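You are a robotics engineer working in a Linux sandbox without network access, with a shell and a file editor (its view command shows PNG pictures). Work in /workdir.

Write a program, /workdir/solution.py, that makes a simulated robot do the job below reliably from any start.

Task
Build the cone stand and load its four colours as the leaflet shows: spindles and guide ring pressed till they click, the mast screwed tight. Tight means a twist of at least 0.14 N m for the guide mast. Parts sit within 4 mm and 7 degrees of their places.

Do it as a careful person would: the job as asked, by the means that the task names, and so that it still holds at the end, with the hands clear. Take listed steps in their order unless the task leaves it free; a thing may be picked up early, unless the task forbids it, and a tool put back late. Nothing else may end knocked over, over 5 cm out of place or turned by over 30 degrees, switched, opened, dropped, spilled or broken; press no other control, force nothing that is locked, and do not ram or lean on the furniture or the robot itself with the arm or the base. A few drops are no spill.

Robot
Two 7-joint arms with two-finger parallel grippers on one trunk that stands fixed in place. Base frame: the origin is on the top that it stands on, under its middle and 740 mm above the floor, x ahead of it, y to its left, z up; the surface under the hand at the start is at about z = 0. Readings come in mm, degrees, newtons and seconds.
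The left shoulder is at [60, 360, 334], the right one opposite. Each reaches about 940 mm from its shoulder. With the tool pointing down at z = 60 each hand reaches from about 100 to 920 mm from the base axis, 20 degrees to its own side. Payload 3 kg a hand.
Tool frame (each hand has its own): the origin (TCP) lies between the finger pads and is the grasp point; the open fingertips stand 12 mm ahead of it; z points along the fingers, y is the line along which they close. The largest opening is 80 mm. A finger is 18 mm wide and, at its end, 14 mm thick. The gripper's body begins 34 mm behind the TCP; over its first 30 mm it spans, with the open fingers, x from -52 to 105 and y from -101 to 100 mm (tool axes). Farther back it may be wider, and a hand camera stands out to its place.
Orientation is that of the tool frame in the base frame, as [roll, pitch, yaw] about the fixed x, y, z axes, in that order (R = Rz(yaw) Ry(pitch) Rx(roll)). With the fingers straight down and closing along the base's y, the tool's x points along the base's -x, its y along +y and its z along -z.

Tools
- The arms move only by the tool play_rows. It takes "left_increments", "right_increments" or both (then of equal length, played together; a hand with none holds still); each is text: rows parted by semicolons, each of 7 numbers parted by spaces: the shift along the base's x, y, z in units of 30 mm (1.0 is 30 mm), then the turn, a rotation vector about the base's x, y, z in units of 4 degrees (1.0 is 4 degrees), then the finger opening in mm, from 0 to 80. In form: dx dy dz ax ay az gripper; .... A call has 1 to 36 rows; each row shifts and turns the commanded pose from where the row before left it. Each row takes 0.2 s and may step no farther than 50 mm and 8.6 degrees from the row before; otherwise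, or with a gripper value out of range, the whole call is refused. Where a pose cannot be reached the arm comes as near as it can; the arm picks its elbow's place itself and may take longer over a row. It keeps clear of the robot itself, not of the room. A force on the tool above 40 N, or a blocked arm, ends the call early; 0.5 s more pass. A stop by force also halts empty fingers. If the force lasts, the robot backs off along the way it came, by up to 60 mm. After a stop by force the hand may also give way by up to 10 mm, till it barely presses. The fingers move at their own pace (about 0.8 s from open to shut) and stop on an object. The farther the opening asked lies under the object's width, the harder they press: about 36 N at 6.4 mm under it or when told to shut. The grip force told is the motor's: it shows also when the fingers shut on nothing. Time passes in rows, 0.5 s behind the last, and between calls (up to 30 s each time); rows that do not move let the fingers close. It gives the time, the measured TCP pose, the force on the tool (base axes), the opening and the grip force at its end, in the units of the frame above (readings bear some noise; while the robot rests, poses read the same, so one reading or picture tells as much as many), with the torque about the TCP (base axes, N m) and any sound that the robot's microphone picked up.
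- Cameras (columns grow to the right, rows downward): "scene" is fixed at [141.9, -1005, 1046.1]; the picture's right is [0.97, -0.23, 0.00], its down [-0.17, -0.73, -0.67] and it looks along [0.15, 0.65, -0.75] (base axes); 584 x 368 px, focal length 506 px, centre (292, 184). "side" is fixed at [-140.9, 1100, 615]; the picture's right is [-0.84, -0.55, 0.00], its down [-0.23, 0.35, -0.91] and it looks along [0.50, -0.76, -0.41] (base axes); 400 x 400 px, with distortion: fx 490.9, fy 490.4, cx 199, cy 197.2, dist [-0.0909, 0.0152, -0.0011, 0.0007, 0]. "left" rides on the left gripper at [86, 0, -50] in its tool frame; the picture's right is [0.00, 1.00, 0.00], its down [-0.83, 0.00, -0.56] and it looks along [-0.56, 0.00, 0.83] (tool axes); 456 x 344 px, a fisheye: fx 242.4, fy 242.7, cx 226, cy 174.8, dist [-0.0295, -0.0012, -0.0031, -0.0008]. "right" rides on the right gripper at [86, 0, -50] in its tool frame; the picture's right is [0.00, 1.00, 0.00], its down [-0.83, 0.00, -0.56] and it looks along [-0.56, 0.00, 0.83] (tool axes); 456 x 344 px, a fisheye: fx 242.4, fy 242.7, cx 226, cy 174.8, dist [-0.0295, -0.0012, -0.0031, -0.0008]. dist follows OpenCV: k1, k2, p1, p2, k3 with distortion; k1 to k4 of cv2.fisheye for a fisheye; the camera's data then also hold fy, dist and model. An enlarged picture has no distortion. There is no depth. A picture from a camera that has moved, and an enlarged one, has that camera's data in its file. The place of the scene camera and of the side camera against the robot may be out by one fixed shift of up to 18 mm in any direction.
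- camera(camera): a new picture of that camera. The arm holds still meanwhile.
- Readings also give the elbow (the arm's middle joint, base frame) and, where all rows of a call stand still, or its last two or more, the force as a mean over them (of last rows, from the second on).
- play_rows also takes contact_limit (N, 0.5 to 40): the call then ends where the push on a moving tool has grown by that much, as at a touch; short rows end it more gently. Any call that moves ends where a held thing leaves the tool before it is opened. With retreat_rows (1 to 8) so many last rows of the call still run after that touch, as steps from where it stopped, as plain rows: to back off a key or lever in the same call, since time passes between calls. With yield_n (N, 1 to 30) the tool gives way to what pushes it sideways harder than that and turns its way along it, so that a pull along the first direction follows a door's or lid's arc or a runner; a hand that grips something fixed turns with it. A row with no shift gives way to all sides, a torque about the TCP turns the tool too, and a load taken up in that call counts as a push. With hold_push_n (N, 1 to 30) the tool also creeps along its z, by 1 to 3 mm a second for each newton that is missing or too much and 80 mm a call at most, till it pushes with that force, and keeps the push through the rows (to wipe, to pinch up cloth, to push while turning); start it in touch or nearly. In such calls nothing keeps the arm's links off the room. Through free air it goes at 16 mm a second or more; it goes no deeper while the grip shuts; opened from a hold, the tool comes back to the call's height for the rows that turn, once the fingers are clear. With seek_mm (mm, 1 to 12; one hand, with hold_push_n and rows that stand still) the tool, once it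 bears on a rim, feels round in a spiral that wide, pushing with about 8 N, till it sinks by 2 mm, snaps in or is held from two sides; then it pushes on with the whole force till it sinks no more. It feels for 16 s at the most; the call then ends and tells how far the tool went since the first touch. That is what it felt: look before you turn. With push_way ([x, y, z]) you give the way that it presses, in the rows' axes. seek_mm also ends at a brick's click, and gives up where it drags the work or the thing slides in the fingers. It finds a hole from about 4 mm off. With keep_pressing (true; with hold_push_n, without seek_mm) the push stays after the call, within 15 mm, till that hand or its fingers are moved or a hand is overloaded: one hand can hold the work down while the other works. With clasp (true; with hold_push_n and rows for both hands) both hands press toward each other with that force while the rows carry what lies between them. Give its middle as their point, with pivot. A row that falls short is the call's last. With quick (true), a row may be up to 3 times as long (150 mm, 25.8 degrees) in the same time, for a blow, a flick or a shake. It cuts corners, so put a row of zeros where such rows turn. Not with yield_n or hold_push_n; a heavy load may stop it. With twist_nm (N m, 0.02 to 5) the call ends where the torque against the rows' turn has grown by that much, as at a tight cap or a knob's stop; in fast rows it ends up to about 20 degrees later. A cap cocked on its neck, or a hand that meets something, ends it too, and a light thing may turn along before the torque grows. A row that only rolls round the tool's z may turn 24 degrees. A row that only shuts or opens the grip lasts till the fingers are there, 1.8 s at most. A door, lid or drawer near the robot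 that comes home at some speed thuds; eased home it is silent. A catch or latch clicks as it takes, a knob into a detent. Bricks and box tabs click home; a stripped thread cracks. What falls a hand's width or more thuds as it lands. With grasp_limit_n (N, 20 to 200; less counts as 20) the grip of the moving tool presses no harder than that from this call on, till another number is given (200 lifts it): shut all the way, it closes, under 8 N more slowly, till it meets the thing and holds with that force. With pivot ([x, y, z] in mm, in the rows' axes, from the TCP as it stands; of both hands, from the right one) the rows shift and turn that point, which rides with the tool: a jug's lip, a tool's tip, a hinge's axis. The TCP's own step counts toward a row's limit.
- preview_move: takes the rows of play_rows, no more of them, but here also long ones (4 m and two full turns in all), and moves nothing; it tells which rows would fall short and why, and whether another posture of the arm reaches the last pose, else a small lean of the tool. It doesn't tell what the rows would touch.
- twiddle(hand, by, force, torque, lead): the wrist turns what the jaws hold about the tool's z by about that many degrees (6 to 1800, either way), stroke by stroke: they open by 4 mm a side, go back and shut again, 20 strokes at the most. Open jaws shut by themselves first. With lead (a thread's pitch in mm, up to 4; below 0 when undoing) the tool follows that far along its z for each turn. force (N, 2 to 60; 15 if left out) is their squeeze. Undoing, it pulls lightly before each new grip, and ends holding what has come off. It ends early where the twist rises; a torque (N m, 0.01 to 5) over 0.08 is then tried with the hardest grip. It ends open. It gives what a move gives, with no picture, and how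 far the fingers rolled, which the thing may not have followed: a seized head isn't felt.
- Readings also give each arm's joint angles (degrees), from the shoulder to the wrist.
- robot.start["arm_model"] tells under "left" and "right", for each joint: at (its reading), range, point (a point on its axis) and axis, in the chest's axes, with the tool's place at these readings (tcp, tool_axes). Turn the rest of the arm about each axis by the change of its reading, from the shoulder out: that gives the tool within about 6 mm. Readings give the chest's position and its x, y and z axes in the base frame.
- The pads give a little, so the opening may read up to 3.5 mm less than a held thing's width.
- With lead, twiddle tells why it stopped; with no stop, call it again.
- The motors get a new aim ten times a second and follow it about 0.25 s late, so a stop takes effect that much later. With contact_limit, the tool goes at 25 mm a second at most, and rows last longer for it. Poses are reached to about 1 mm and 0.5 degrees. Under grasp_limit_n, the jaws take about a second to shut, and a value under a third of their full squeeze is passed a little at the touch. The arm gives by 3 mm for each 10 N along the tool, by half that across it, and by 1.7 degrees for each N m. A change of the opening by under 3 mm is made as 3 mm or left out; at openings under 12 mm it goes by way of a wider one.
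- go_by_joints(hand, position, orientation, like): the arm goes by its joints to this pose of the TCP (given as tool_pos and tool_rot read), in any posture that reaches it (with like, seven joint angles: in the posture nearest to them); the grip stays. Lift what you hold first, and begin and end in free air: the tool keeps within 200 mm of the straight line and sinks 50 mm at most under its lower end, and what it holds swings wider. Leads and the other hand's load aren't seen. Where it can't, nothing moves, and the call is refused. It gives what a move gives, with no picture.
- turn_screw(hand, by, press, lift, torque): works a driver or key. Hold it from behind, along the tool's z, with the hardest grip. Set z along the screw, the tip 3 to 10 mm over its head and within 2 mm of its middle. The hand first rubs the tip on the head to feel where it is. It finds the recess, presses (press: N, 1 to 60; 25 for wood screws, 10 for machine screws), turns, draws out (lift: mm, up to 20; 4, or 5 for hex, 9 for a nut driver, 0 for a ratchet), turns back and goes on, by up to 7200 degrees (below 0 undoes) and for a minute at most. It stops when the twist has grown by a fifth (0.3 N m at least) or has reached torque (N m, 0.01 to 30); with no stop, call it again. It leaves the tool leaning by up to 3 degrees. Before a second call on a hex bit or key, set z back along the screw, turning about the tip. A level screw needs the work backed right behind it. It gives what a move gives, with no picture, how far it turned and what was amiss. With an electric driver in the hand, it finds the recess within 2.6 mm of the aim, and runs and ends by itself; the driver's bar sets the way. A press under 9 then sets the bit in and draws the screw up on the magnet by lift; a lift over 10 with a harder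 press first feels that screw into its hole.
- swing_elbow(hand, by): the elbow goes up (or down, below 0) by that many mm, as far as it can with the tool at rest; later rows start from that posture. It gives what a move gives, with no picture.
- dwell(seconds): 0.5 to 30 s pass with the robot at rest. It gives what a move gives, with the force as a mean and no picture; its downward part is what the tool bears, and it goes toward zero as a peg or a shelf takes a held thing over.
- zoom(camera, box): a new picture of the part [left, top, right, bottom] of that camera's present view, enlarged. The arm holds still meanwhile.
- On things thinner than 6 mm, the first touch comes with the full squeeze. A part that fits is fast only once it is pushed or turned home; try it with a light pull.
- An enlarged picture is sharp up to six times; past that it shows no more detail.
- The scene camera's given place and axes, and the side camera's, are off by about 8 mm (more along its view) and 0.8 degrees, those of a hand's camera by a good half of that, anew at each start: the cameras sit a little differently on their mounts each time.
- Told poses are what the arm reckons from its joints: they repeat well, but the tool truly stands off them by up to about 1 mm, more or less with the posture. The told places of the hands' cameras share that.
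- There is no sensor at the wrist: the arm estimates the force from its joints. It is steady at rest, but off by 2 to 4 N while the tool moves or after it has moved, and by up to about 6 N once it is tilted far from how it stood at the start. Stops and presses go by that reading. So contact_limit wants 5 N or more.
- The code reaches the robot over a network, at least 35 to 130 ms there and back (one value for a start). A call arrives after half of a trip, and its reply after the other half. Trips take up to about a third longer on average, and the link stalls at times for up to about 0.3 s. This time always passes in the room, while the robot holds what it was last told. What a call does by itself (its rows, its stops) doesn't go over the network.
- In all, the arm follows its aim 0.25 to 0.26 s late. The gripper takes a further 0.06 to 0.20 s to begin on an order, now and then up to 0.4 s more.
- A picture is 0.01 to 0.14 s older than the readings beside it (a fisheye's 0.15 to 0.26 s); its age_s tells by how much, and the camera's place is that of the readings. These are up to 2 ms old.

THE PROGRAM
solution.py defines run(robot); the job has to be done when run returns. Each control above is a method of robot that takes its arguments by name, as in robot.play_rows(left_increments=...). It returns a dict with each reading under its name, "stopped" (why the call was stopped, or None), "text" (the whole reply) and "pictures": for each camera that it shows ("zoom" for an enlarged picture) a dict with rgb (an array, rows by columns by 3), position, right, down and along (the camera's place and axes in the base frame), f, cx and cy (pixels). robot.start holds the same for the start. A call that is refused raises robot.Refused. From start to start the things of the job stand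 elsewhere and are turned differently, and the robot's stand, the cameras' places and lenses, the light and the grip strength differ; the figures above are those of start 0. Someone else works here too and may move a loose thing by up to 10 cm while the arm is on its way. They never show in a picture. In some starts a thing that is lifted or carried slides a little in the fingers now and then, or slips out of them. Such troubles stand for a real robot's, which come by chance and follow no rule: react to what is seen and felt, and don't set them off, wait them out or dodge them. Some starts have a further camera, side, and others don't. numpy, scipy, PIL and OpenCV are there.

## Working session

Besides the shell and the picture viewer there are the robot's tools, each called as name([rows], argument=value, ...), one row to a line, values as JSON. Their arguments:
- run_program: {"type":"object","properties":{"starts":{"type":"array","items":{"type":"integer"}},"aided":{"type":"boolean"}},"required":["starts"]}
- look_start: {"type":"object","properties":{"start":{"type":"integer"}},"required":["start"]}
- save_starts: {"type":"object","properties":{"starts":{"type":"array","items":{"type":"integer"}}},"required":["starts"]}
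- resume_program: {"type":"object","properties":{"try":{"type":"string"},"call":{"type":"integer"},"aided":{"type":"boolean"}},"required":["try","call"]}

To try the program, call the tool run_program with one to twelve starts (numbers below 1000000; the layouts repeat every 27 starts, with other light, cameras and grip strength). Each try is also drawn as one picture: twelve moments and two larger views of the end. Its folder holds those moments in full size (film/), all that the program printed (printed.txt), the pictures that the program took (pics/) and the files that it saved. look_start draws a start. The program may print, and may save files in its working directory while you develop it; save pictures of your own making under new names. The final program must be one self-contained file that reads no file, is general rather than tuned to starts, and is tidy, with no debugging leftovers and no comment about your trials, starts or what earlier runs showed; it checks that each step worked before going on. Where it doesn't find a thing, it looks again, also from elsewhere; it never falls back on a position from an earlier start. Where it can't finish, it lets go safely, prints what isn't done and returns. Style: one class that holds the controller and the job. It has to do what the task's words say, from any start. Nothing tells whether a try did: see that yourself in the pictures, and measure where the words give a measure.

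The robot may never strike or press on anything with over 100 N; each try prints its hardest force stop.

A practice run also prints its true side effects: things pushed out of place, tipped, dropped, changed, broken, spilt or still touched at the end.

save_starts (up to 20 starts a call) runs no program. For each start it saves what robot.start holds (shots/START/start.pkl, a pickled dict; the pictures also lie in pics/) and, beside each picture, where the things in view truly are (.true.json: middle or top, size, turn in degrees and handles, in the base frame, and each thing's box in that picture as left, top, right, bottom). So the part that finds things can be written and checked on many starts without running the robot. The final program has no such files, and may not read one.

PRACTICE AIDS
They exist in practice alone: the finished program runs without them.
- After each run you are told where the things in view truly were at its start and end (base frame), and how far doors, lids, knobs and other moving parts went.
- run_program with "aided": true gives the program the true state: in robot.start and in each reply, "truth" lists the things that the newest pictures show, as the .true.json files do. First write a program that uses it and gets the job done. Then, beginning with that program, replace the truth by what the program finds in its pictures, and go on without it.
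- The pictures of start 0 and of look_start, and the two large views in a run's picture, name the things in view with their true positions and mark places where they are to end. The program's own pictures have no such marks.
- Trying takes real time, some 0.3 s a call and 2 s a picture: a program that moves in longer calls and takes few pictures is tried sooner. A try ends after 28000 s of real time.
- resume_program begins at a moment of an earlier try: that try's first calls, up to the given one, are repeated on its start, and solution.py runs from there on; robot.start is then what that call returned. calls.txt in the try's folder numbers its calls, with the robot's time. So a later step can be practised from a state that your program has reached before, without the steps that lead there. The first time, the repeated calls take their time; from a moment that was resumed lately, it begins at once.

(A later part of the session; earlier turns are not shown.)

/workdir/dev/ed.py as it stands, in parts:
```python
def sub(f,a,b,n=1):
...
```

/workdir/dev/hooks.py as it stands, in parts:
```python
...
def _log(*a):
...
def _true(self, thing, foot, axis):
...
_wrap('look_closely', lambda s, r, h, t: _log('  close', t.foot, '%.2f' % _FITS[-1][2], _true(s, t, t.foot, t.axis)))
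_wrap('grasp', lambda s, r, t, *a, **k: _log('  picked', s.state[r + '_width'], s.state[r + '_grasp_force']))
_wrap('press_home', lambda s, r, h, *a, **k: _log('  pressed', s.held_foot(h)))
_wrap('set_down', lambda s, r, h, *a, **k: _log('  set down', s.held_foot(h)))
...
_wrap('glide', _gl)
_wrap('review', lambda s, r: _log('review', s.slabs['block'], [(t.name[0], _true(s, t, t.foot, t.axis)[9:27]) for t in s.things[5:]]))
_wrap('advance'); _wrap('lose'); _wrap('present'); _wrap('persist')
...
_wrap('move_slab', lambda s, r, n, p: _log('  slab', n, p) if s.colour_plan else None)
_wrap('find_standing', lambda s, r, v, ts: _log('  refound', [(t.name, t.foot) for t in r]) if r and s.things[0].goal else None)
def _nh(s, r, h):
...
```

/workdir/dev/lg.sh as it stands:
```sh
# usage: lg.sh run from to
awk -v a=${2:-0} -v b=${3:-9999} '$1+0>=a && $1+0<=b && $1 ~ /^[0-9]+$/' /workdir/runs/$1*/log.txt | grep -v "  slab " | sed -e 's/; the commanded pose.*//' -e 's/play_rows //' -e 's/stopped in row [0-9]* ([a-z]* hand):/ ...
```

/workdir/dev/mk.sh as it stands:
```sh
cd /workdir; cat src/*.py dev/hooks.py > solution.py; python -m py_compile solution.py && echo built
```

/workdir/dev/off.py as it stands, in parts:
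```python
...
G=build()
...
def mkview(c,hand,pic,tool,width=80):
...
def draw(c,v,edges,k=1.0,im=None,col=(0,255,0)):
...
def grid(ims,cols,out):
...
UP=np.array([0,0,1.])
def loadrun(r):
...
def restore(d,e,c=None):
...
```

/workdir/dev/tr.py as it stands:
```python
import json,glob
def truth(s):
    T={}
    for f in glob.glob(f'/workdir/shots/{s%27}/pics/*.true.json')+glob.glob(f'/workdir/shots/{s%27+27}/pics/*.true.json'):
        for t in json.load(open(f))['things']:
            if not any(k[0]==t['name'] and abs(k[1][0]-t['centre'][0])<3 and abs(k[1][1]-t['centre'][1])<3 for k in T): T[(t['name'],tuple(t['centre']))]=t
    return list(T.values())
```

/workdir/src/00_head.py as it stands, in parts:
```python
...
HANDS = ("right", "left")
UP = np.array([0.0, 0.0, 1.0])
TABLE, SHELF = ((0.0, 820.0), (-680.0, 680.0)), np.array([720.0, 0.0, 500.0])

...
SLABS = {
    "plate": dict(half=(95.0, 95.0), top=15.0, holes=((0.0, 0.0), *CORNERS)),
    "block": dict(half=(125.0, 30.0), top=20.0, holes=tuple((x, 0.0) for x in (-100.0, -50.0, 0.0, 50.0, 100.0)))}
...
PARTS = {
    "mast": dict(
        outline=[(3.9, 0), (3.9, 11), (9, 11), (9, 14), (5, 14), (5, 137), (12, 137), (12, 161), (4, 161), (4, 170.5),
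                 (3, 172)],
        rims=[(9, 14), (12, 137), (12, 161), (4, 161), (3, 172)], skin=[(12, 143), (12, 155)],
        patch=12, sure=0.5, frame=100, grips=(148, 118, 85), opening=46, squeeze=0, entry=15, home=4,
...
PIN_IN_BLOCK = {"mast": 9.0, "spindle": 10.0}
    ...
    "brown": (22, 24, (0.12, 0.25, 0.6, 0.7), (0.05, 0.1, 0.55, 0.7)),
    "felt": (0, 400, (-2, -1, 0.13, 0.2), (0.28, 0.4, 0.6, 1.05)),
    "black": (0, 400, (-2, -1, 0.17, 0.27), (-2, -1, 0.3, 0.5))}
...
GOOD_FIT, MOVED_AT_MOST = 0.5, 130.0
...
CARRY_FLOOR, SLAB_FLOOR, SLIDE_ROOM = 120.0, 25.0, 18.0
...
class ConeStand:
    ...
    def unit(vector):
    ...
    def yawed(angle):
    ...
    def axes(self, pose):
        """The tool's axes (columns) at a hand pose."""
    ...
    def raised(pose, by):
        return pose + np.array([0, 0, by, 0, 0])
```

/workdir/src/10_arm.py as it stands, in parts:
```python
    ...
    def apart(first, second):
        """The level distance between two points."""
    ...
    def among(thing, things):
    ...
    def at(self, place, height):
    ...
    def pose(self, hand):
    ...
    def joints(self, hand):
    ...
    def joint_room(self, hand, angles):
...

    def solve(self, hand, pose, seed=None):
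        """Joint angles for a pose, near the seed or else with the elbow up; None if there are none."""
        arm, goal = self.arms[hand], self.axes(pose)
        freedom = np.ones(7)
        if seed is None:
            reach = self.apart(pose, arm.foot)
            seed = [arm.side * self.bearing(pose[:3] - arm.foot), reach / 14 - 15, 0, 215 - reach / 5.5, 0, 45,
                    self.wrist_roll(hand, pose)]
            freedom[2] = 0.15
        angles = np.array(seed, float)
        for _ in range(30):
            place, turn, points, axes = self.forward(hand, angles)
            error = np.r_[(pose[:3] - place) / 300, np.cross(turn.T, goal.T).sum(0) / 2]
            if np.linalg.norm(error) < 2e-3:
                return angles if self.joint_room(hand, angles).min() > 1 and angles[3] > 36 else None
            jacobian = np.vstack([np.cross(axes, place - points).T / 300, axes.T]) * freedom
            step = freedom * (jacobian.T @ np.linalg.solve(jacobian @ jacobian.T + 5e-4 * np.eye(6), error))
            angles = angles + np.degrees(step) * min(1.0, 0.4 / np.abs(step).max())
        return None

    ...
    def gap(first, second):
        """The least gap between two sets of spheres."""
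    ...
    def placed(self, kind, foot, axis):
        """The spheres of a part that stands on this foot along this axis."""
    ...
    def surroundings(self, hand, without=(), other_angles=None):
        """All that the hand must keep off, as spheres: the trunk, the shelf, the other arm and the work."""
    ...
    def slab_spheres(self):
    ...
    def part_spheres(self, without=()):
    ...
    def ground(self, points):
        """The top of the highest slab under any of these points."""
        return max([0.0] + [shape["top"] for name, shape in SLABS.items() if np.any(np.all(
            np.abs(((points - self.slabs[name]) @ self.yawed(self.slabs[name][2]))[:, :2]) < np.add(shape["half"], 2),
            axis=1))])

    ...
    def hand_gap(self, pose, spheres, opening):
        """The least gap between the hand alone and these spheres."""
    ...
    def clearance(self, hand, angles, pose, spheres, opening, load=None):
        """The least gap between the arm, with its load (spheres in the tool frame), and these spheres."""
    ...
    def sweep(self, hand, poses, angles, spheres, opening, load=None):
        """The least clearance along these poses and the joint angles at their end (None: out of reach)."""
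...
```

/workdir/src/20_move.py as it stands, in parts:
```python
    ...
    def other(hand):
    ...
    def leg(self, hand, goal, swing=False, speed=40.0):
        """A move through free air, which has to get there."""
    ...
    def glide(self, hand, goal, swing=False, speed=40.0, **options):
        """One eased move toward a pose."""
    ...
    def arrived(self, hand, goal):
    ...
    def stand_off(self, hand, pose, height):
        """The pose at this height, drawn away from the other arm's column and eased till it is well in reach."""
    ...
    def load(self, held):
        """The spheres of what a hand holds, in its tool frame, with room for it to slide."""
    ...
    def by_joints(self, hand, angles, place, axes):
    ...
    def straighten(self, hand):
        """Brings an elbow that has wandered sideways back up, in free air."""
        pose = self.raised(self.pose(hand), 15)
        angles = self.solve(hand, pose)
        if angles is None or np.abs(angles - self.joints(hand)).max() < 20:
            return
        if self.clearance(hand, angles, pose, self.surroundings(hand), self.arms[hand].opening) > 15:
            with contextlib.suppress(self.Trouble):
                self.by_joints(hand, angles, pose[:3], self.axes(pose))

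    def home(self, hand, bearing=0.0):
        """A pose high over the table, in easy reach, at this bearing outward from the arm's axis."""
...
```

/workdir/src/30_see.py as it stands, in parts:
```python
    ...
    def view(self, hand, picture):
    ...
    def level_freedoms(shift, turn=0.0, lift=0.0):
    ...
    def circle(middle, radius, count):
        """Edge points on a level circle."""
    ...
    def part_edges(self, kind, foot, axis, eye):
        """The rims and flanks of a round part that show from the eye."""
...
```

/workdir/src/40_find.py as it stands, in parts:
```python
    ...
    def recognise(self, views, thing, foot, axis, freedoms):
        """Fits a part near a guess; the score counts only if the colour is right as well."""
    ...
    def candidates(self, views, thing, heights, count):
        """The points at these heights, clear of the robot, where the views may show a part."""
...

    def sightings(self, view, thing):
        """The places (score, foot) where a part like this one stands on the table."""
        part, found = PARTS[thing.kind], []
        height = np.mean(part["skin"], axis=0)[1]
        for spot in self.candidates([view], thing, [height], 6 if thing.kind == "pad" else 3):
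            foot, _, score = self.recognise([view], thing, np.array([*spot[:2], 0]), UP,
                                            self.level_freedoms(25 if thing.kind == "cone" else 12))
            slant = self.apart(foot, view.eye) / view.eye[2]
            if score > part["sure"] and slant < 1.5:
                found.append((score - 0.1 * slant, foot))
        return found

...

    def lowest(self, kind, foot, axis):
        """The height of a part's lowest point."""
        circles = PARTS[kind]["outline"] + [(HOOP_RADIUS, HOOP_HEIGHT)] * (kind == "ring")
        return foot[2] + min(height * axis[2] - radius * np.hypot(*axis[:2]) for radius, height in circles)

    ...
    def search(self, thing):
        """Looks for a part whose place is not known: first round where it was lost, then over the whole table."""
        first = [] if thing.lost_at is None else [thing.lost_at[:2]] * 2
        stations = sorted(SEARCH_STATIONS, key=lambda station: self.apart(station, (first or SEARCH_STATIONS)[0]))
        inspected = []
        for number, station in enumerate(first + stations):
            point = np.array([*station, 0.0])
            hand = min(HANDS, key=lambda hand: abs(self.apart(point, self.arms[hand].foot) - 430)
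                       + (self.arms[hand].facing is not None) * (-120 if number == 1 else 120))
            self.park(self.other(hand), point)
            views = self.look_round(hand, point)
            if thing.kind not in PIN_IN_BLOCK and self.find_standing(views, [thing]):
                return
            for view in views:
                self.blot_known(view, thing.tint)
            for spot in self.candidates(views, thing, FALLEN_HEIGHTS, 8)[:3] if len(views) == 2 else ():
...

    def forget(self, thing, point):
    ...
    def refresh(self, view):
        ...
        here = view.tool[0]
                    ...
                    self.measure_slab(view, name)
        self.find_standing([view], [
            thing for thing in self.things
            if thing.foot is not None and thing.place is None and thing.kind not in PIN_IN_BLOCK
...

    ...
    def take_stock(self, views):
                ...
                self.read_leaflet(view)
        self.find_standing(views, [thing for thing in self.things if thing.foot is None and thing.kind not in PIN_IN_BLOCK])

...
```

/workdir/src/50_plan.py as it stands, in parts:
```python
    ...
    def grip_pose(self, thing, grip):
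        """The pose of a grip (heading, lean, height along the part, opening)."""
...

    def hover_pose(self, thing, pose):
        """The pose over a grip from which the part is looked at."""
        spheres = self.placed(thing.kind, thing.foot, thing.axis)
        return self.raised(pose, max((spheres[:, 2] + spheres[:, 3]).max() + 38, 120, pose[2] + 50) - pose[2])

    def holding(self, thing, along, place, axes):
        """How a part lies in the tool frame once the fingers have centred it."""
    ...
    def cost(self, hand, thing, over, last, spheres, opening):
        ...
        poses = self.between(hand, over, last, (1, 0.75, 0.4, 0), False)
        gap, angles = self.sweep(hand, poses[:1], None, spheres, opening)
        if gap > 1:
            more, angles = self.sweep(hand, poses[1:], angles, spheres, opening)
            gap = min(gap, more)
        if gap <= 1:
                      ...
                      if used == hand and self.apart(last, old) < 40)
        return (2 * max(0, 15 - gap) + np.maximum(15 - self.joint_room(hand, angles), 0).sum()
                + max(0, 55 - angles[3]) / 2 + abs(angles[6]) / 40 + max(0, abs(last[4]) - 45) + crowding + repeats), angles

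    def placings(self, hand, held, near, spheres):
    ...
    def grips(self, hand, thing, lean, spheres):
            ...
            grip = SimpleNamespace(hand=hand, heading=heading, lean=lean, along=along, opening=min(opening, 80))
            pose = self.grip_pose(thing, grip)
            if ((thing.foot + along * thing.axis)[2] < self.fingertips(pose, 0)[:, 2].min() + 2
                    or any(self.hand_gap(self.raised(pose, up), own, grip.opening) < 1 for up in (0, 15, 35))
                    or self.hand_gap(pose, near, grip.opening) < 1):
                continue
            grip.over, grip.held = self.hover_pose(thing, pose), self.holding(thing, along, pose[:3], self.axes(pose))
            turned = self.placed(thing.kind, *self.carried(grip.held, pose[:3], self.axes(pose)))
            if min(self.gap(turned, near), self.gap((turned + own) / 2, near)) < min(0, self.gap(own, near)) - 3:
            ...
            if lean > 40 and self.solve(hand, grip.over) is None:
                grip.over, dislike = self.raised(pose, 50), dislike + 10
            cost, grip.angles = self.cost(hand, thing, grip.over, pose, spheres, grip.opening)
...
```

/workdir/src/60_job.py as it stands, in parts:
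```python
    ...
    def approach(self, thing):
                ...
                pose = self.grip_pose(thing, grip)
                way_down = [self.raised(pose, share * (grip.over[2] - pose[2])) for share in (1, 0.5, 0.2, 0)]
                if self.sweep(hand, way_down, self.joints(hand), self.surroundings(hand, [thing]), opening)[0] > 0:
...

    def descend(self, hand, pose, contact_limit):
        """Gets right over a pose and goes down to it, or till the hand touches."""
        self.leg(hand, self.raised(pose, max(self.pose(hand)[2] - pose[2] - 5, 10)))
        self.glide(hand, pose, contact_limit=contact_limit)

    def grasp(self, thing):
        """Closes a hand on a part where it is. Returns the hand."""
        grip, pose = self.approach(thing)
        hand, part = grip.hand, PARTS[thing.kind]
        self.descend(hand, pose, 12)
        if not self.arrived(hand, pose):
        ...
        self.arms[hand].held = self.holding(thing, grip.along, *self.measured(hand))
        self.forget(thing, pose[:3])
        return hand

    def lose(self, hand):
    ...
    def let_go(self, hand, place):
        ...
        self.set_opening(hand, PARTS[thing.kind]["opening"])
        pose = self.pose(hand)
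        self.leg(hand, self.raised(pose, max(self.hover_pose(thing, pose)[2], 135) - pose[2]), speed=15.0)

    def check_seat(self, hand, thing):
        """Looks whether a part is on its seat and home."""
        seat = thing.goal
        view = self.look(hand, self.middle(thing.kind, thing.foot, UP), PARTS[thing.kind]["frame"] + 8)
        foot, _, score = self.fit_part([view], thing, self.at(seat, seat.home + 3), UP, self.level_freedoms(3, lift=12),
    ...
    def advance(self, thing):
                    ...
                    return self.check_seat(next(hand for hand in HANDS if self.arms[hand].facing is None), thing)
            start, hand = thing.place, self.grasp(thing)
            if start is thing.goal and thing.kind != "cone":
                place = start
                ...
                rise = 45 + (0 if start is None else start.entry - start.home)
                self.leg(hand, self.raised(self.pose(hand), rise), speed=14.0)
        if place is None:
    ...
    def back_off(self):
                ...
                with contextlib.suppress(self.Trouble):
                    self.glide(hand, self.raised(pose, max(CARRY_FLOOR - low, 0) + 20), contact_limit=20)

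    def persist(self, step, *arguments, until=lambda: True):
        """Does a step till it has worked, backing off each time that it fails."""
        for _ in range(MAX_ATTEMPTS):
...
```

```bash
cd /workdir; for s in 41:295:312 52:310:328 53:236:250; do IFS=: read a b c <<< "$s"; W=170 sh dev/lg.sh 027_start$a $b $c; sed -n "$((c-9)),$((c-2))p" runs/027_start$a/all.txt | cut -c1-100; done; grep -h "picked 5" runs/02[367]*/log.txt | awk '{print $3,$4}' | sort | tr '\n' ';'
```

```text
303 close [478.7 420.5 0. ] 0.72 
307 picked 51.9 0.1
310 TROUBLE lose the felt pad slipped out of the left hand fit 0.31
303 zoom right t=610.4 [ 202.8 -890.5  288.6] F[-2.1, -0.3, -0.2] w73.7 g0.1 {'camera': 'left', 'box
304 play_rows left t=612.1 [478.8 420.8 115.3] F[-0.1, -1.7, 1.1] w74.1 g0.1 {}
305 play_rows left t=616.6 [479.1 420.8  15.7] F[0.5, 0.8, 1.7] w74.1 g0.1 {'contact_limit': 12}
306 play_rows left t=618.1 [478.9 420.7  15.6] F[0.5, 0.9, 1.6] w51.9 g0.0 {}
307 dwell right t=619.4 [ 202.8 -890.5  288.6] F[-2.3, -0.5, 0.0] w73.7 g0.0 {'seconds': 0.7}
308 play_rows left t=621.2 [478.8 420.8  60.3] F[-0.8, -1.0, -2.1] w51.9 g0.1 {}
309 dwell right t=622.5 [ 202.8 -890.5  288.6] F[-2.4, -0.4, 0.0] w73.7 g0.1 {'seconds': 0.7}
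310 zoom right t=622.5 [ 202.8 -890.5  288.6] F[-2.4, -0.4, 0.0] w73.7 g0.1 {'camera': 'left', 'box'
312 seat fit [ 0.1 0.6 -1.3] 0.89 
312 GRIP felt pad [516. 276.6 0. ] left 165 0 4 c0 t=610
319 close [517.6 277.4 0. ] 0.72 
322 ! left t=632 [517.8 277.6 13.3] F [-0.2, 0.2, 1.0] T [-0.17, -0.01, 0.12] w 50.0 2.8 the held thing left the tool
323 picked 52.8 1.7
326 TROUBLE lose the felt pad slipped out of the left hand fit 0.35
319 zoom right t=624.8 [ 202.8 -889.8  277.8] F[0.0, 1.3, 0.5] w36.4 g0.0 {'camera': 'left', 'box': 
320 play_rows left t=626.4 [517.5 277.3 113.9] F[-0.7, -0.4, 1.6] w73.8 g0.0 {}
321 play_rows left t=630.9 [517.9 277.6  13.3] F[-0.2, 0.1, 1.0] w73.8 g0.1 {'contact_limit': 12}
322 play_rows left t=632.2 [517.8 277.6  13.3] F[-0.2, 0.2, 1.0] w50.0 g2.8 {}
323 dwell right t=633.4 [ 202.8 -889.8  277.8] F[0.1, 1.2, 0.4] w36.4 g0.2 {'seconds': 0.7}
324 play_rows left t=635.2 [517.6 277.2  58. ] F[0.6, 0.1, -1.9] w52.8 g0.0 {}
325 dwell right t=636.4 [ 202.8 -889.8  277.8] F[0.1, 1.1, 0.4] w36.4 g0.1 {'seconds': 0.7}
326 zoom right t=636.4 [ 202.8 -889.8  277.8] F[0.1, 1.1, 0.4] w36.4 g0.1 {'camera': 'left', 'box': 
241 close [281.6 420.6 0. ] 0.69 
245 picked 52.0 0.1
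248 TROUBLE lose the felt pad slipped out of the left hand fit 0.12
241 zoom right t=526.9 [ 202.3 -889.8  278.2] F[0.9, 0.4, -0.3] w36.4 g0.1 {'camera': 'left', 'box':
242 play_rows left t=528.6 [283.4 421.4 114.4] F[-1.2, -0.7, 2.2] w74.1 g0.1 {}
243 play_rows left t=533.1 [283.4 421.   17. ] F[-0.1, 0.3, 2.6] w74.1 g0.2 {'contact_limit': 12}
244 play_rows left t=534.3 [283.3 421.   16.8] F[-0.2, 0.4, 2.7] w52.0 g0.0 {}
245 dwell right t=535.6 [ 202.4 -889.8  278.2] F[0.9, 0.4, -0.3] w36.4 g0.1 {'seconds': 0.7}
246 play_rows left t=537.4 [283.3 421.   61.6] F[-2.2, 0.8, 0.2] w52.0 g0.0 {}
247 dwell right t=538.6 [ 202.3 -889.8  278.2] F[0.9, 0.3, -0.3] w36.4 g0.1 {'seconds': 0.7}
248 zoom right t=538.6 [ 202.3 -889.8  278.2] F[0.9, 0.3, -0.3] w36.4 g0.1 {'camera': 'left', 'box':
51.0 1.3;51.0 1.3;51.1 1.2;51.4 1.7;51.5 1.3;51.5 1.9;51.5 2.5;51.9 0.1;51.9 1.0;52.0 0.1;52.0 1.6;52.0 2.2;52.1 1.9;52.2 0.0;52.2 0.9;52.2 1.3;52.2 1.8;52.4 1.1;52.4 1.2;52.4 1.2;52.4 1.2;52.4 1.2;52.5 0.0;52.5 0.2;52.5 1.1;52.5 1.3;52.5 1.3;52.5 1.4;52.5 1.4;52.5 1.4;52.5 1.6;52.5 1.7;52.5 1.7;52.5 1.9;52.6 0.2;52.6 1.0;52.6 1.1;52.6 1.3;52.6 1.4;52.6 1.5;52.6 1.6;52.6 1.9;52.6 2.0;52.6 2.1;52.7 1.1;52.7 1.1;52.7 1.3;52.7 1.6;52.8 0.0;52.8 0.3;52.8 0.7;52.8 0.8;52.8 0.9;52.8 1.3;52.8 1.5;52.8 1.5;52.8 1.7;52.8 1.7;52.8 1.7;52.8 1.9;52.8 1.9;52.8 2.1;52.8 2.4;52.9 1.2;52.9 1.2;52.9 1.3;53.0 0.8;53.0 2.0;53.0 2.2;53.0 2.7;53.1 2.5;53.3 3.3;
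```

```bash
cd /workdir/dev; cat > t29.py <<'E'
from off import *
from tr import truth
def overviews(r):
    d=loadrun(r); V=d['views']; sv=[x for x in V if x['n']<30 and x['pic'].get('model')=='fisheye']
    e=[e for e in V if e['tag']=='approach'][0]
    err={h:[x for x in V if x['hand']==h][-1]['snap']['err'] for h in G['HANDS']}
    c,_=restore(d,e)
    for h in G['HANDS']: c.arms[h].white=None; c.arms[h].camera_error=err[h]
    c.overviews=[mkview(c,x['hand'],x['pic'],x['tool']) for x in sv]
    for t in c.things[5:]: t.foot=None
    return c,d
if __name__=='__main__':
  for r in sys.argv[1:]:
    c,d=overviews(r); T=[t['centre'] for t in truth(int(r.split('start')[1])%27) if 'pad' in t['name']]
    out=[]
    for v in c.overviews:
        S=c.sightings(v,c.things[5])
        out.append(v.hand[0]+':'+' '.join(('%.2f'%s if min(c.apart(f,t) for t in T)<8 else 'F%.2f%s'%(s,f[:2].round())) for s,f in S))
    print(r,' | '.join(out),flush=True)
    if len(sys.argv)==2: grid([draw(c,v,np.vstack([c.part_edges('pad',f,UP,v.eye) for s,f in c.sightings(v,c.things[5])]+[np.zeros((0,6))])[::4],1.6) for v in c.overviews],2,'/tmp/a.png')
E
python t29.py 027_start41 027_start45 027_start51 027_start52 027_start53 026_start9 023_start14 023_start15 023_start17 023_start19 023_start20 023_start21 023_start22 023_start23; python t29.py 027_start43
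```

```text
027_start41 r:0.63 F0.60[374. 291.] | l:0.81 0.77 0.74 0.74 | r:0.52 F0.60[297. 293.] F0.49[382. 260.] | l:0.80 0.79 0.80 0.80
027_start45 r:0.59 | l:0.79 0.75 0.76 0.72
027_start51 r:0.56 0.61 0.68 F0.58[220. 254.] | l:0.79 0.80 0.79 0.81 | r:0.61 F0.60[218. 252.] 0.50 0.58 | l:0.81 0.78 0.79 0.80
027_start52 r:0.63 0.64 | l:0.73 0.76 0.71 0.73
027_start53 r:0.65 0.60 0.59 | l:0.80 0.76 0.78 0.76
026_start9 r:0.58 F0.60[427. 249.] F0.51[310. 278.] F0.49[300. 289.] | l:0.77 0.74 0.73 0.65
023_start14 r:F0.57[364. 293.] F0.51[321. 261.] F0.50[265. 259.] | l:0.80 0.73 0.78 0.75
023_start15 r:0.65 F0.68[396. 284.] F0.48[310. 266.] | l:0.77 0.77 0.75 0.76
023_start17 r:0.64 F0.56[322. 279.] 0.59 F0.50[378. 273.] | l:0.77 0.77 0.75 0.77 | r:0.63 F0.60[319. 286.] F0.49[360. 276.] | l:0.79 0.79 0.78 0.75
023_start19 r:F0.63[219. 280.] F0.52[273. 250.] 0.58 F0.66[ 287. -281.] F0.52[330. 248.] | l:0.79 0.77 0.77 0.78 | r:F0.65[217. 282.] F0.59[270. 245.] F0.54[347. 269.] F0.52[329. 255.] | l:0.81 0.81 0.81 0.77 | r:F0.58[379. 385.] 0.61 F0.64[346. 272.] F0.56[272. 250.] | l:0.73 0.74 0.74 F0.45[758. 617.] | r:F0.58[ 279. -124.] | l:0.82 0.77 0.78 0.79 F0.48[  -6. -111.]
023_start20 r:0.58 F0.52[375. 271.] | l:0.79 0.78 0.79 0.75
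023_start21 r:0.64 0.54 0.48 F0.48[334. 257.] | l:0.79 0.74 0.76 0.74
023_start22 r:F0.59[448. 282.] F0.50[266. 241.] F0.61[233. 285.] | l:0.79 0.78 0.74 0.71 | r:F0.61[448. 281.] F0.49[263. 245.] F0.57[234. 283.] | l:0.81 0.79 0.78 0.77 | r:0.58 0.64 | l:0.77 0.73 0.70 0.76 | r: | l:0.81 0.79 0.75 0.73
023_start23 r:0.59 F0.58[496. 319.] 0.57 | l:0.78 0.75 0.78 0.68 F0.79[532. 198.]
027_start43 r:F0.67[ 446. -286.] 0.62 0.57 0.56 | l:0.77 0.77 0.69
```

View /tmp/a.png

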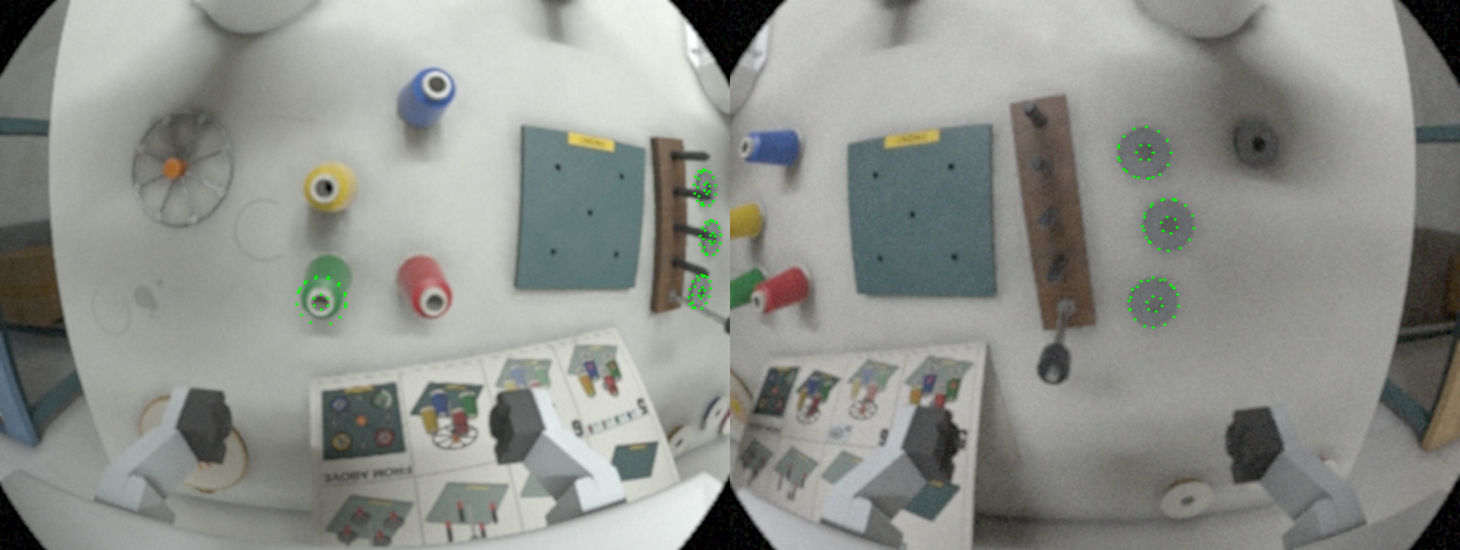

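```bash
cd /workdir; cat > /tmp/e.py <<'E'
import sys; sys.path.insert(0,'dev'); from ed import sub
sub('00_head.py','(0.28, 0.4, 0.6, 1.05)','(0.1, 0.18, 0.6, 1.05)')
s=open('src/40_find.py').read()
a=s.index('    def sightings('); b=s.index('    def lowest(')
s=s[:a]+'''    def sightings(self, views, thing, taken):
        """The places (score, foot) where all these views show a part like this one on the table, clear of spheres."""
        part, found = PARTS[thing.kind], []
        height = np.mean(part["skin"], axis=0)[1]
        for spot in self.candidates(views, thing, [height], 6 if thing.kind == "pad" else 3):
            foot, _, score = self.recognise(views, thing, np.array([*spot[:2], 0]), UP,
                                            self.level_freedoms(25 if thing.kind == "cone" else 12))
            slant = min(self.apart(foot, view.eye) / view.eye[2] for view in views)
            if (score > part["sure"] and slant < (1.1 if thing.kind == "pad" else 1.5)
                    and self.gap(self.placed(thing.kind, foot, UP), taken) > -12):
                found.append((score - 0.1 * slant, foot))
        return found

    def find_standing(self, groups, things):
        """Looks in groups of views for these parts standing on the table; those that are not seen keep their places."""
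        seen, missing = {}, list(things)
        for thing in sorted(things, key=lambda thing: thing.kind == "pad"):
            others = self.part_spheres(missing)
            if thing.name not in seen:
                taken = np.vstack([self.slab_spheres(), others])
                seen[thing.name] = [sighting for views in groups for sighting in self.sightings(views, thing, taken)]
            for _, foot in sorted(seen[thing.name], key=lambda sighting: -sighting[0]):
                if (self.gap(self.placed(thing.kind, foot, UP), others) > -9
                        and (thing.foot is None or self.apart(foot, thing.foot) < MOVED_AT_MOST)):
                    thing.foot, thing.axis = foot, UP
                    missing = [other for other in missing if other is not thing]
                    break
        return not missing

'''+s[b:]
open('src/40_find.py','w').write(s)
sub('40_find.py','if thing.kind not in PIN_IN_BLOCK and self.find_standing(views, [thing]):','if views and thing.kind not in PIN_IN_BLOCK and self.find_standing([views], [thing]):')
sub('40_find.py','self.find_standing([view], [\n','self.find_standing([[view]], [\n')
sub('40_find.py','''        self.find_standing(views, [thing for thing in self.things if thing.foot is None and thing.kind not in PIN_IN_BLOCK])''','''        self.find_standing([[view] for view in views],
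                           [thing for thing in self.things if thing.foot is None and thing.kind not in PIN_IN_BLOCK])''')
E
python /tmp/e.py; cat dev/ed.py; grep -n "def shape" -A14 src/10_arm.py | head -20
```

```text
def sub(f,a,b,n=1):
    f='/workdir/src/'+f; s=open(f).read(); assert s.count(a)==1 or (n>1 and a in s),(f,s.count(a),a); open(f,'w').write(s.replace(a,b,n))
129:    def shape(kind):
130-        """Spheres that fill a part, in its own frame."""
131-        around = np.radians(np.arange(0, 360, 15))
132-        circle = np.c_[np.cos(around), np.sin(around)]
133-        if kind == "pad":
134-            return np.c_[23 * circle, np.full(24, 4.5), np.full(24, 5.5)]
135-        if kind == "ring":
136-            rim = np.c_[HOOP_RADIUS * circle, np.full(24, 3.0), np.full(24, 5.0)]
137-            return np.vstack([rim, [[0, 0, 14, 14]]])
138-        heights, radii = {
139-            "cone": ([22, 40, 58, 76, 90], [29, 25, 24, 23, 14]),
140-            "spindle": (range(6, 80, 6), [7.5] * 13),
141-            "mast": ([*range(6, 140, 7), 145, 153, 167], [6] * 20 + [13.5, 13.5, 5])}[kind]
142-        return np.array([[0, 0, z, r] for z, r in zip(heights, radii)], float)
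143-
```

```bash
cd /workdir; cat > /tmp/e.py <<'E'
import sys; sys.path.insert(0,'dev'); from ed import sub
s=open('src/40_find.py').read()
a=s.index('    def sightings('); b=s.index('    def lowest(')
s=s[:a]+'''    def sightings(self, views, thing):
        """The places (score, foot) where all these views show a part like this one standing on the table."""
        part, found = PARTS[thing.kind], []
        height = np.mean(part["skin"], axis=0)[1]
        for spot in self.candidates(views, thing, [height], 6 if thing.kind == "pad" else 3):
            foot, _, score = self.recognise(views, thing, np.array([*spot[:2], 0]), UP,
                                            self.level_freedoms(25 if thing.kind == "cone" else 12))
            slant = min(self.apart(foot, view.eye) / view.eye[2] for view in views)
            if (score > part["sure"] and slant < (1.1 if thing.kind == "pad" else 1.5)
                    and not self.ground(self.circle(foot, 18, 8)[:, :3])):
                found.append((score - 0.1 * slant, foot))
        return found

    def find_standing(self, groups, things):
        """Looks in groups of views for these parts standing on the table; those that are not seen keep their places."""
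        seen, missing = {}, list(things)
        for thing in sorted(things, key=lambda thing: thing.kind == "pad"):
            if thing.name not in seen:
                seen[thing.name] = [sighting for views in groups for sighting in self.sightings(views, thing)]
            taken = [other.foot for other in self.things if other.foot is not None and not self.among(other, missing)]
            for _, foot in sorted(seen[thing.name], key=lambda sighting: -sighting[0]):
                if (all(self.apart(foot, place) > 40 for place in taken)
                        and (thing.foot is None or self.apart(foot, thing.foot) < MOVED_AT_MOST)):
                    thing.foot, thing.axis = foot, UP
                    missing = [other for other in missing if other is not thing]
                    break
        return not missing

'''+s[b:]
open('src/40_find.py','w').write(s)
sub('10_arm.py','''        return max([0.0] + [shape["top"] for name, shape in SLABS.items() if np.any(np.all(
            np.abs(((points - self.slabs[name]) @ self.yawed(self.slabs[name][2]))[:, :2]) < np.add(shape["half"], 2),
            axis=1))])''','''        tops = [0.0]
        for name, shape in SLABS.items():
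            slab = self.slabs[name]
            if slab is not None:
                local = ((points - slab) @ self.yawed(slab[2]))[:, :2]
                tops.append(shape["top"] * np.any(np.all(np.abs(local) < np.add(shape["half"], 2), axis=1)))
        return max(tops)''')

# posture
sub('50_plan.py','''        gap, angles = self.sweep(hand, poses[:1], None, spheres, opening)
        if gap > 1:
            more, angles = self.sweep(hand, poses[1:], angles, spheres, opening)
''','''        gap, below = self.sweep(hand, poses[:1], None, spheres, opening)
        if gap > 1:
            more, angles = self.sweep(hand, poses[1:], below, spheres, opening)
''')
sub('50_plan.py','''        return (2 * max(0, 15 - gap) + np.maximum(15 - self.joint_room(hand, angles), 0).sum()
                + max(0, 55 - angles[3]) / 2 + abs(angles[6]) / 40 + max(0, abs(last[4]) - 45) + crowding + repeats), angles
''','''        strain = max(self.strain(hand, below), self.strain(hand, angles))
        return 2 * max(0, 15 - gap) + strain + max(0, abs(last[4]) - 45) + crowding + repeats, angles
''')
sub('10_arm.py','''    def solve(self, hand, pose, seed=None):
''','''    def strain(self, hand, angles):
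        """What speaks against a posture: joints near their ends, a straight elbow or a straight wrist."""
        room = self.joint_room(hand, angles)
        return (np.sum(np.maximum(15 - room, 0) + 5 * np.maximum(8 - room, 0) ** 2)
                + max(0, 55 - angles[3]) / 2 + 2 * max(0, 18 - angles[5]) + abs(angles[6]) / 40)

    def solve(self, hand, pose, seed=None):
''')
sub('50_plan.py','''            pose = self.grip_pose(thing, grip)
            if ((thing.foot''','''            pose = self.grip_pose(thing, grip)
            grip.way = self.way_out(hand, thing, pose)
            if ((thing.foot''')
sub('50_plan.py','self.hand_gap(self.raised(pose, up), own, grip.opening)','self.hand_gap(pose + up * grip.way, own, grip.opening)')
sub('50_plan.py','''            grip.over, grip.held = self.hover_pose(thing, pose), self.holding(thing, along, pose[:3], self.axes(pose))
''','''            grip.over = pose + (self.hover_height(thing, pose) - pose[2]) * grip.way
            grip.held = self.holding(thing, along, pose[:3], self.axes(pose))
''')
sub('50_plan.py','grip.over, dislike = self.raised(pose, 50), dislike + 10','grip.over, dislike = pose + 50 * grip.way, dislike + 10')
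sub('50_plan.py','''    def hover_pose(self, thing, pose):
        """The pose over a grip from which the part is looked at."""
        spheres = self.placed(thing.kind, thing.foot, thing.axis)
        return self.raised(pose, max((spheres[:, 2] + spheres[:, 3]).max() + 38, 120, pose[2] + 50) - pose[2])
''','''    def hover_height(self, thing, pose):
        """The height over a grip from which the part is looked at."""
        spheres = self.placed(thing.kind, thing.foot, thing.axis)
        return max((spheres[:, 2] + spheres[:, 3]).max() + 38, 120, pose[2] + 50)

    def way_out(self, hand, thing, pose):
        """The change of pose for each mm that a hand rises from a grip: straight up, but away from its arm's base."""
        outward = (pose[:3] - self.arms[hand].foot)[:2]
        cramped = thing.place is None and np.linalg.norm(outward) < 200
        return np.array([*(0.6 * cramped * self.unit(outward)), 1, 0, 0])
''')
sub('60_job.py','''                way_down = [self.raised(pose, share * (grip.over[2] - pose[2])) for share in (1, 0.5, 0.2, 0)]''',
'''                way_down = [pose + share * (grip.over[2] - pose[2]) * grip.way for share in (1, 0.5, 0.2, 0)]''')
sub('60_job.py','''    def descend(self, hand, pose, contact_limit):
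        """Gets right over a pose and goes down to it, or till the hand touches."""
        self.leg(hand, self.raised(pose, max(self.pose(hand)[2] - pose[2] - 5, 10)))
''','''    def descend(self, hand, pose, contact_limit, way=STRAIGHT_UP):
        """Gets in line over a pose and goes down to it, or till the hand touches."""
        self.leg(hand, pose + max(self.pose(hand)[2] - pose[2] - 5, 10) * way)
''')
sub('00_head.py','UP = np.array([0.0, 0.0, 1.0])\n','UP, STRAIGHT_UP = np.array([0.0, 0.0, 1.0]), np.array([0.0, 0.0, 1.0, 0.0, 0.0])\n')
sub('00_head.py','return pose + np.array([0, 0, by, 0, 0])','return pose + by * STRAIGHT_UP')
sub('60_job.py','self.descend(hand, pose, 12)','self.descend(hand, pose, 12, grip.way)')
sub('60_job.py','"""Closes a hand on a part where it is. Returns the hand."""','"""Closes a hand on a part where it is. Returns the grip."""')
sub('60_job.py','''        self.forget(thing, pose[:3])
        return hand
''','''        self.forget(thing, pose[:3])
        return grip
''')
sub('60_job.py','''            start, hand = thing.place, self.grasp(thing)
''','''            start, grip = thing.place, self.grasp(thing)
            hand = grip.hand
''')
sub('60_job.py','self.leg(hand, self.raised(self.pose(hand), rise), speed=14.0)','self.leg(hand, self.pose(hand) + rise * grip.way, speed=14.0)')
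sub('60_job.py','max(self.hover_pose(thing, pose)[2], 135)','max(self.hover_height(thing, pose), 135)')
sub('20_move.py','''        pose = self.pose(hand)
        if pose[2] < 300:
            self.glide(hand, self.raised(pose, 30), contact_limit=15)
            self.glide(hand, self.stand_off(hand, pose, 300.0))
        self.leg(hand, self.home(hand), swing=True)
        self.straighten(hand)
''','''        pose, home = self.pose(hand), self.home(hand)
        if pose[2] < 300:
            self.glide(hand, self.raised(pose, 30), contact_limit=15)
            self.glide(hand, self.stand_off(hand, pose, 300.0))
        self.straighten(hand)
        if not self.glide(hand, home, swing=True)["stopped"] and not self.arrived(hand, home) and self.pose(hand)[2] > 240:
            self.by_joints(hand, self.solve(hand, home), home[:3], self.axes(home))
        self.straighten(hand)
''')
sub('20_move.py','''        if angles is None or np.abs(angles - self.joints(hand)).max() < 20:
            return
        if self.clearance(hand, angles, pose, self.surroundings(hand), self.arms[hand].opening) > 15:
''','''        if angles is None or np.abs(angles - self.joints(hand)).max() < 20:
            return
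        arm = self.arms[hand]
        if self.clearance(hand, angles, pose, self.surroundings(hand), arm.opening, self.load(arm.held)) > 15:
''')
sub('60_job.py','''                    self.glide(hand, self.raised(pose, max(CARRY_FLOOR - low, 0) + 20), contact_limit=20)
''','''                    self.glide(hand, self.raised(pose, max(CARRY_FLOOR - low, 0) + 20), contact_limit=20)
            elif arm.facing is None:
                self.straighten(hand)
''')
s=open('dev/hooks.py').read()
s=s.replace("s.state[r + '_width'], s.state[r + '_grasp_force']))\n_wrap('press","s.state[r.hand + '_width'], s.state[r.hand + '_grasp_force']))\n_wrap('press")
s=s.replace("_log('  refound', [(t.name, t.foot) for t in r]) if r and s.things[0].goal else None","_log('  refound', r, [(t.name[0], t.foot) for t in ts]) if ts and s.things[0].goal else None")
s=s.replace("_log('review', s.slabs['block'], [(t.name[0], _true(s, t, t.foot, t.axis)[9:27]) for t in s.things[5:]])","_log('review', s.slabs['block'], s.things[0].foot)")
open('dev/hooks.py','w').write(s)
E
python /tmp/e.py; sh dev/mk.sh; cd dev; sed -i 's/c.sightings(v,/c.sightings([v],/g' t29.py; python t29.py 027_start43 027_start41 026_start9 023_start19 023_start23 & python t5.py 9 26 0 14 15 23 7; wait
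```

```text
built
027_start43 r:F0.67[ 446. -286.] | l:0.77 0.77 0.73 0.69
027_start41 r: | l:0.81 0.77 0.74 0.74 | r: | l:0.80 0.79 0.80 0.80
026_start9 r: | l:0.77 0.74 0.73 0.65
023_start19 r: | l:0.79 0.77 0.77 0.78 | r: | l:0.81 0.81 0.81 0.77 | r:F0.64[346. 272.] F0.56[272. 250.] | l:0.73 0.74 0.74 | r:F0.58[ 279. -124.] | l:0.82 0.77 0.78 0.79
023_start23 r: | l:0.78 0.75 0.78 0.68 F0.79[532. 198.]
9 mR0 sR12 sR-12 sR12 sL22 pL42 pL32 pR0 pL12 cL0 cL0 cL0 cL0 rR42 [ 202. -391.] c47 39
26 mR0 sR12 sR-12 sR12 sR22 pR-22 pR0 pR0 pL32 cL0 cL0 cL0 cL0 rR12 [ 407. -446.] c0 24
0 mR0 sR12 sR-12 sR22 sL32 pL42 pL32 pR0 pL12 cL0 cL0 cL0 cL0 rR32 [ 270. -436.] c7 29
14 mR0 sR12 sR-12 sR12 sL42 pL32 pL42 pR0 pL12 cL0 cL-22 cL0 cL0 rR12 [ 468. -398.] c0 32
15 mR0 sR12 sL12 sR12 sR22 pL42 pL32 pR0 pL12 cL0 cL0 cL0 cL0 rL-12 [ 383. -383.] c0 31
23 mR0 sR12 sR-12 sR12 sL32 pL42 pL32 pR0 pL12 cL0 cL0 cL0 cL0 rR42 [ 226. -397.] c6 33
7 mR0 sR12 sR-12 sR12 sR22 pR12 pL42 pR12 pL12 cL0 cL0 cL0 cL0 rR42 [ 224. -435.] c4 25
```

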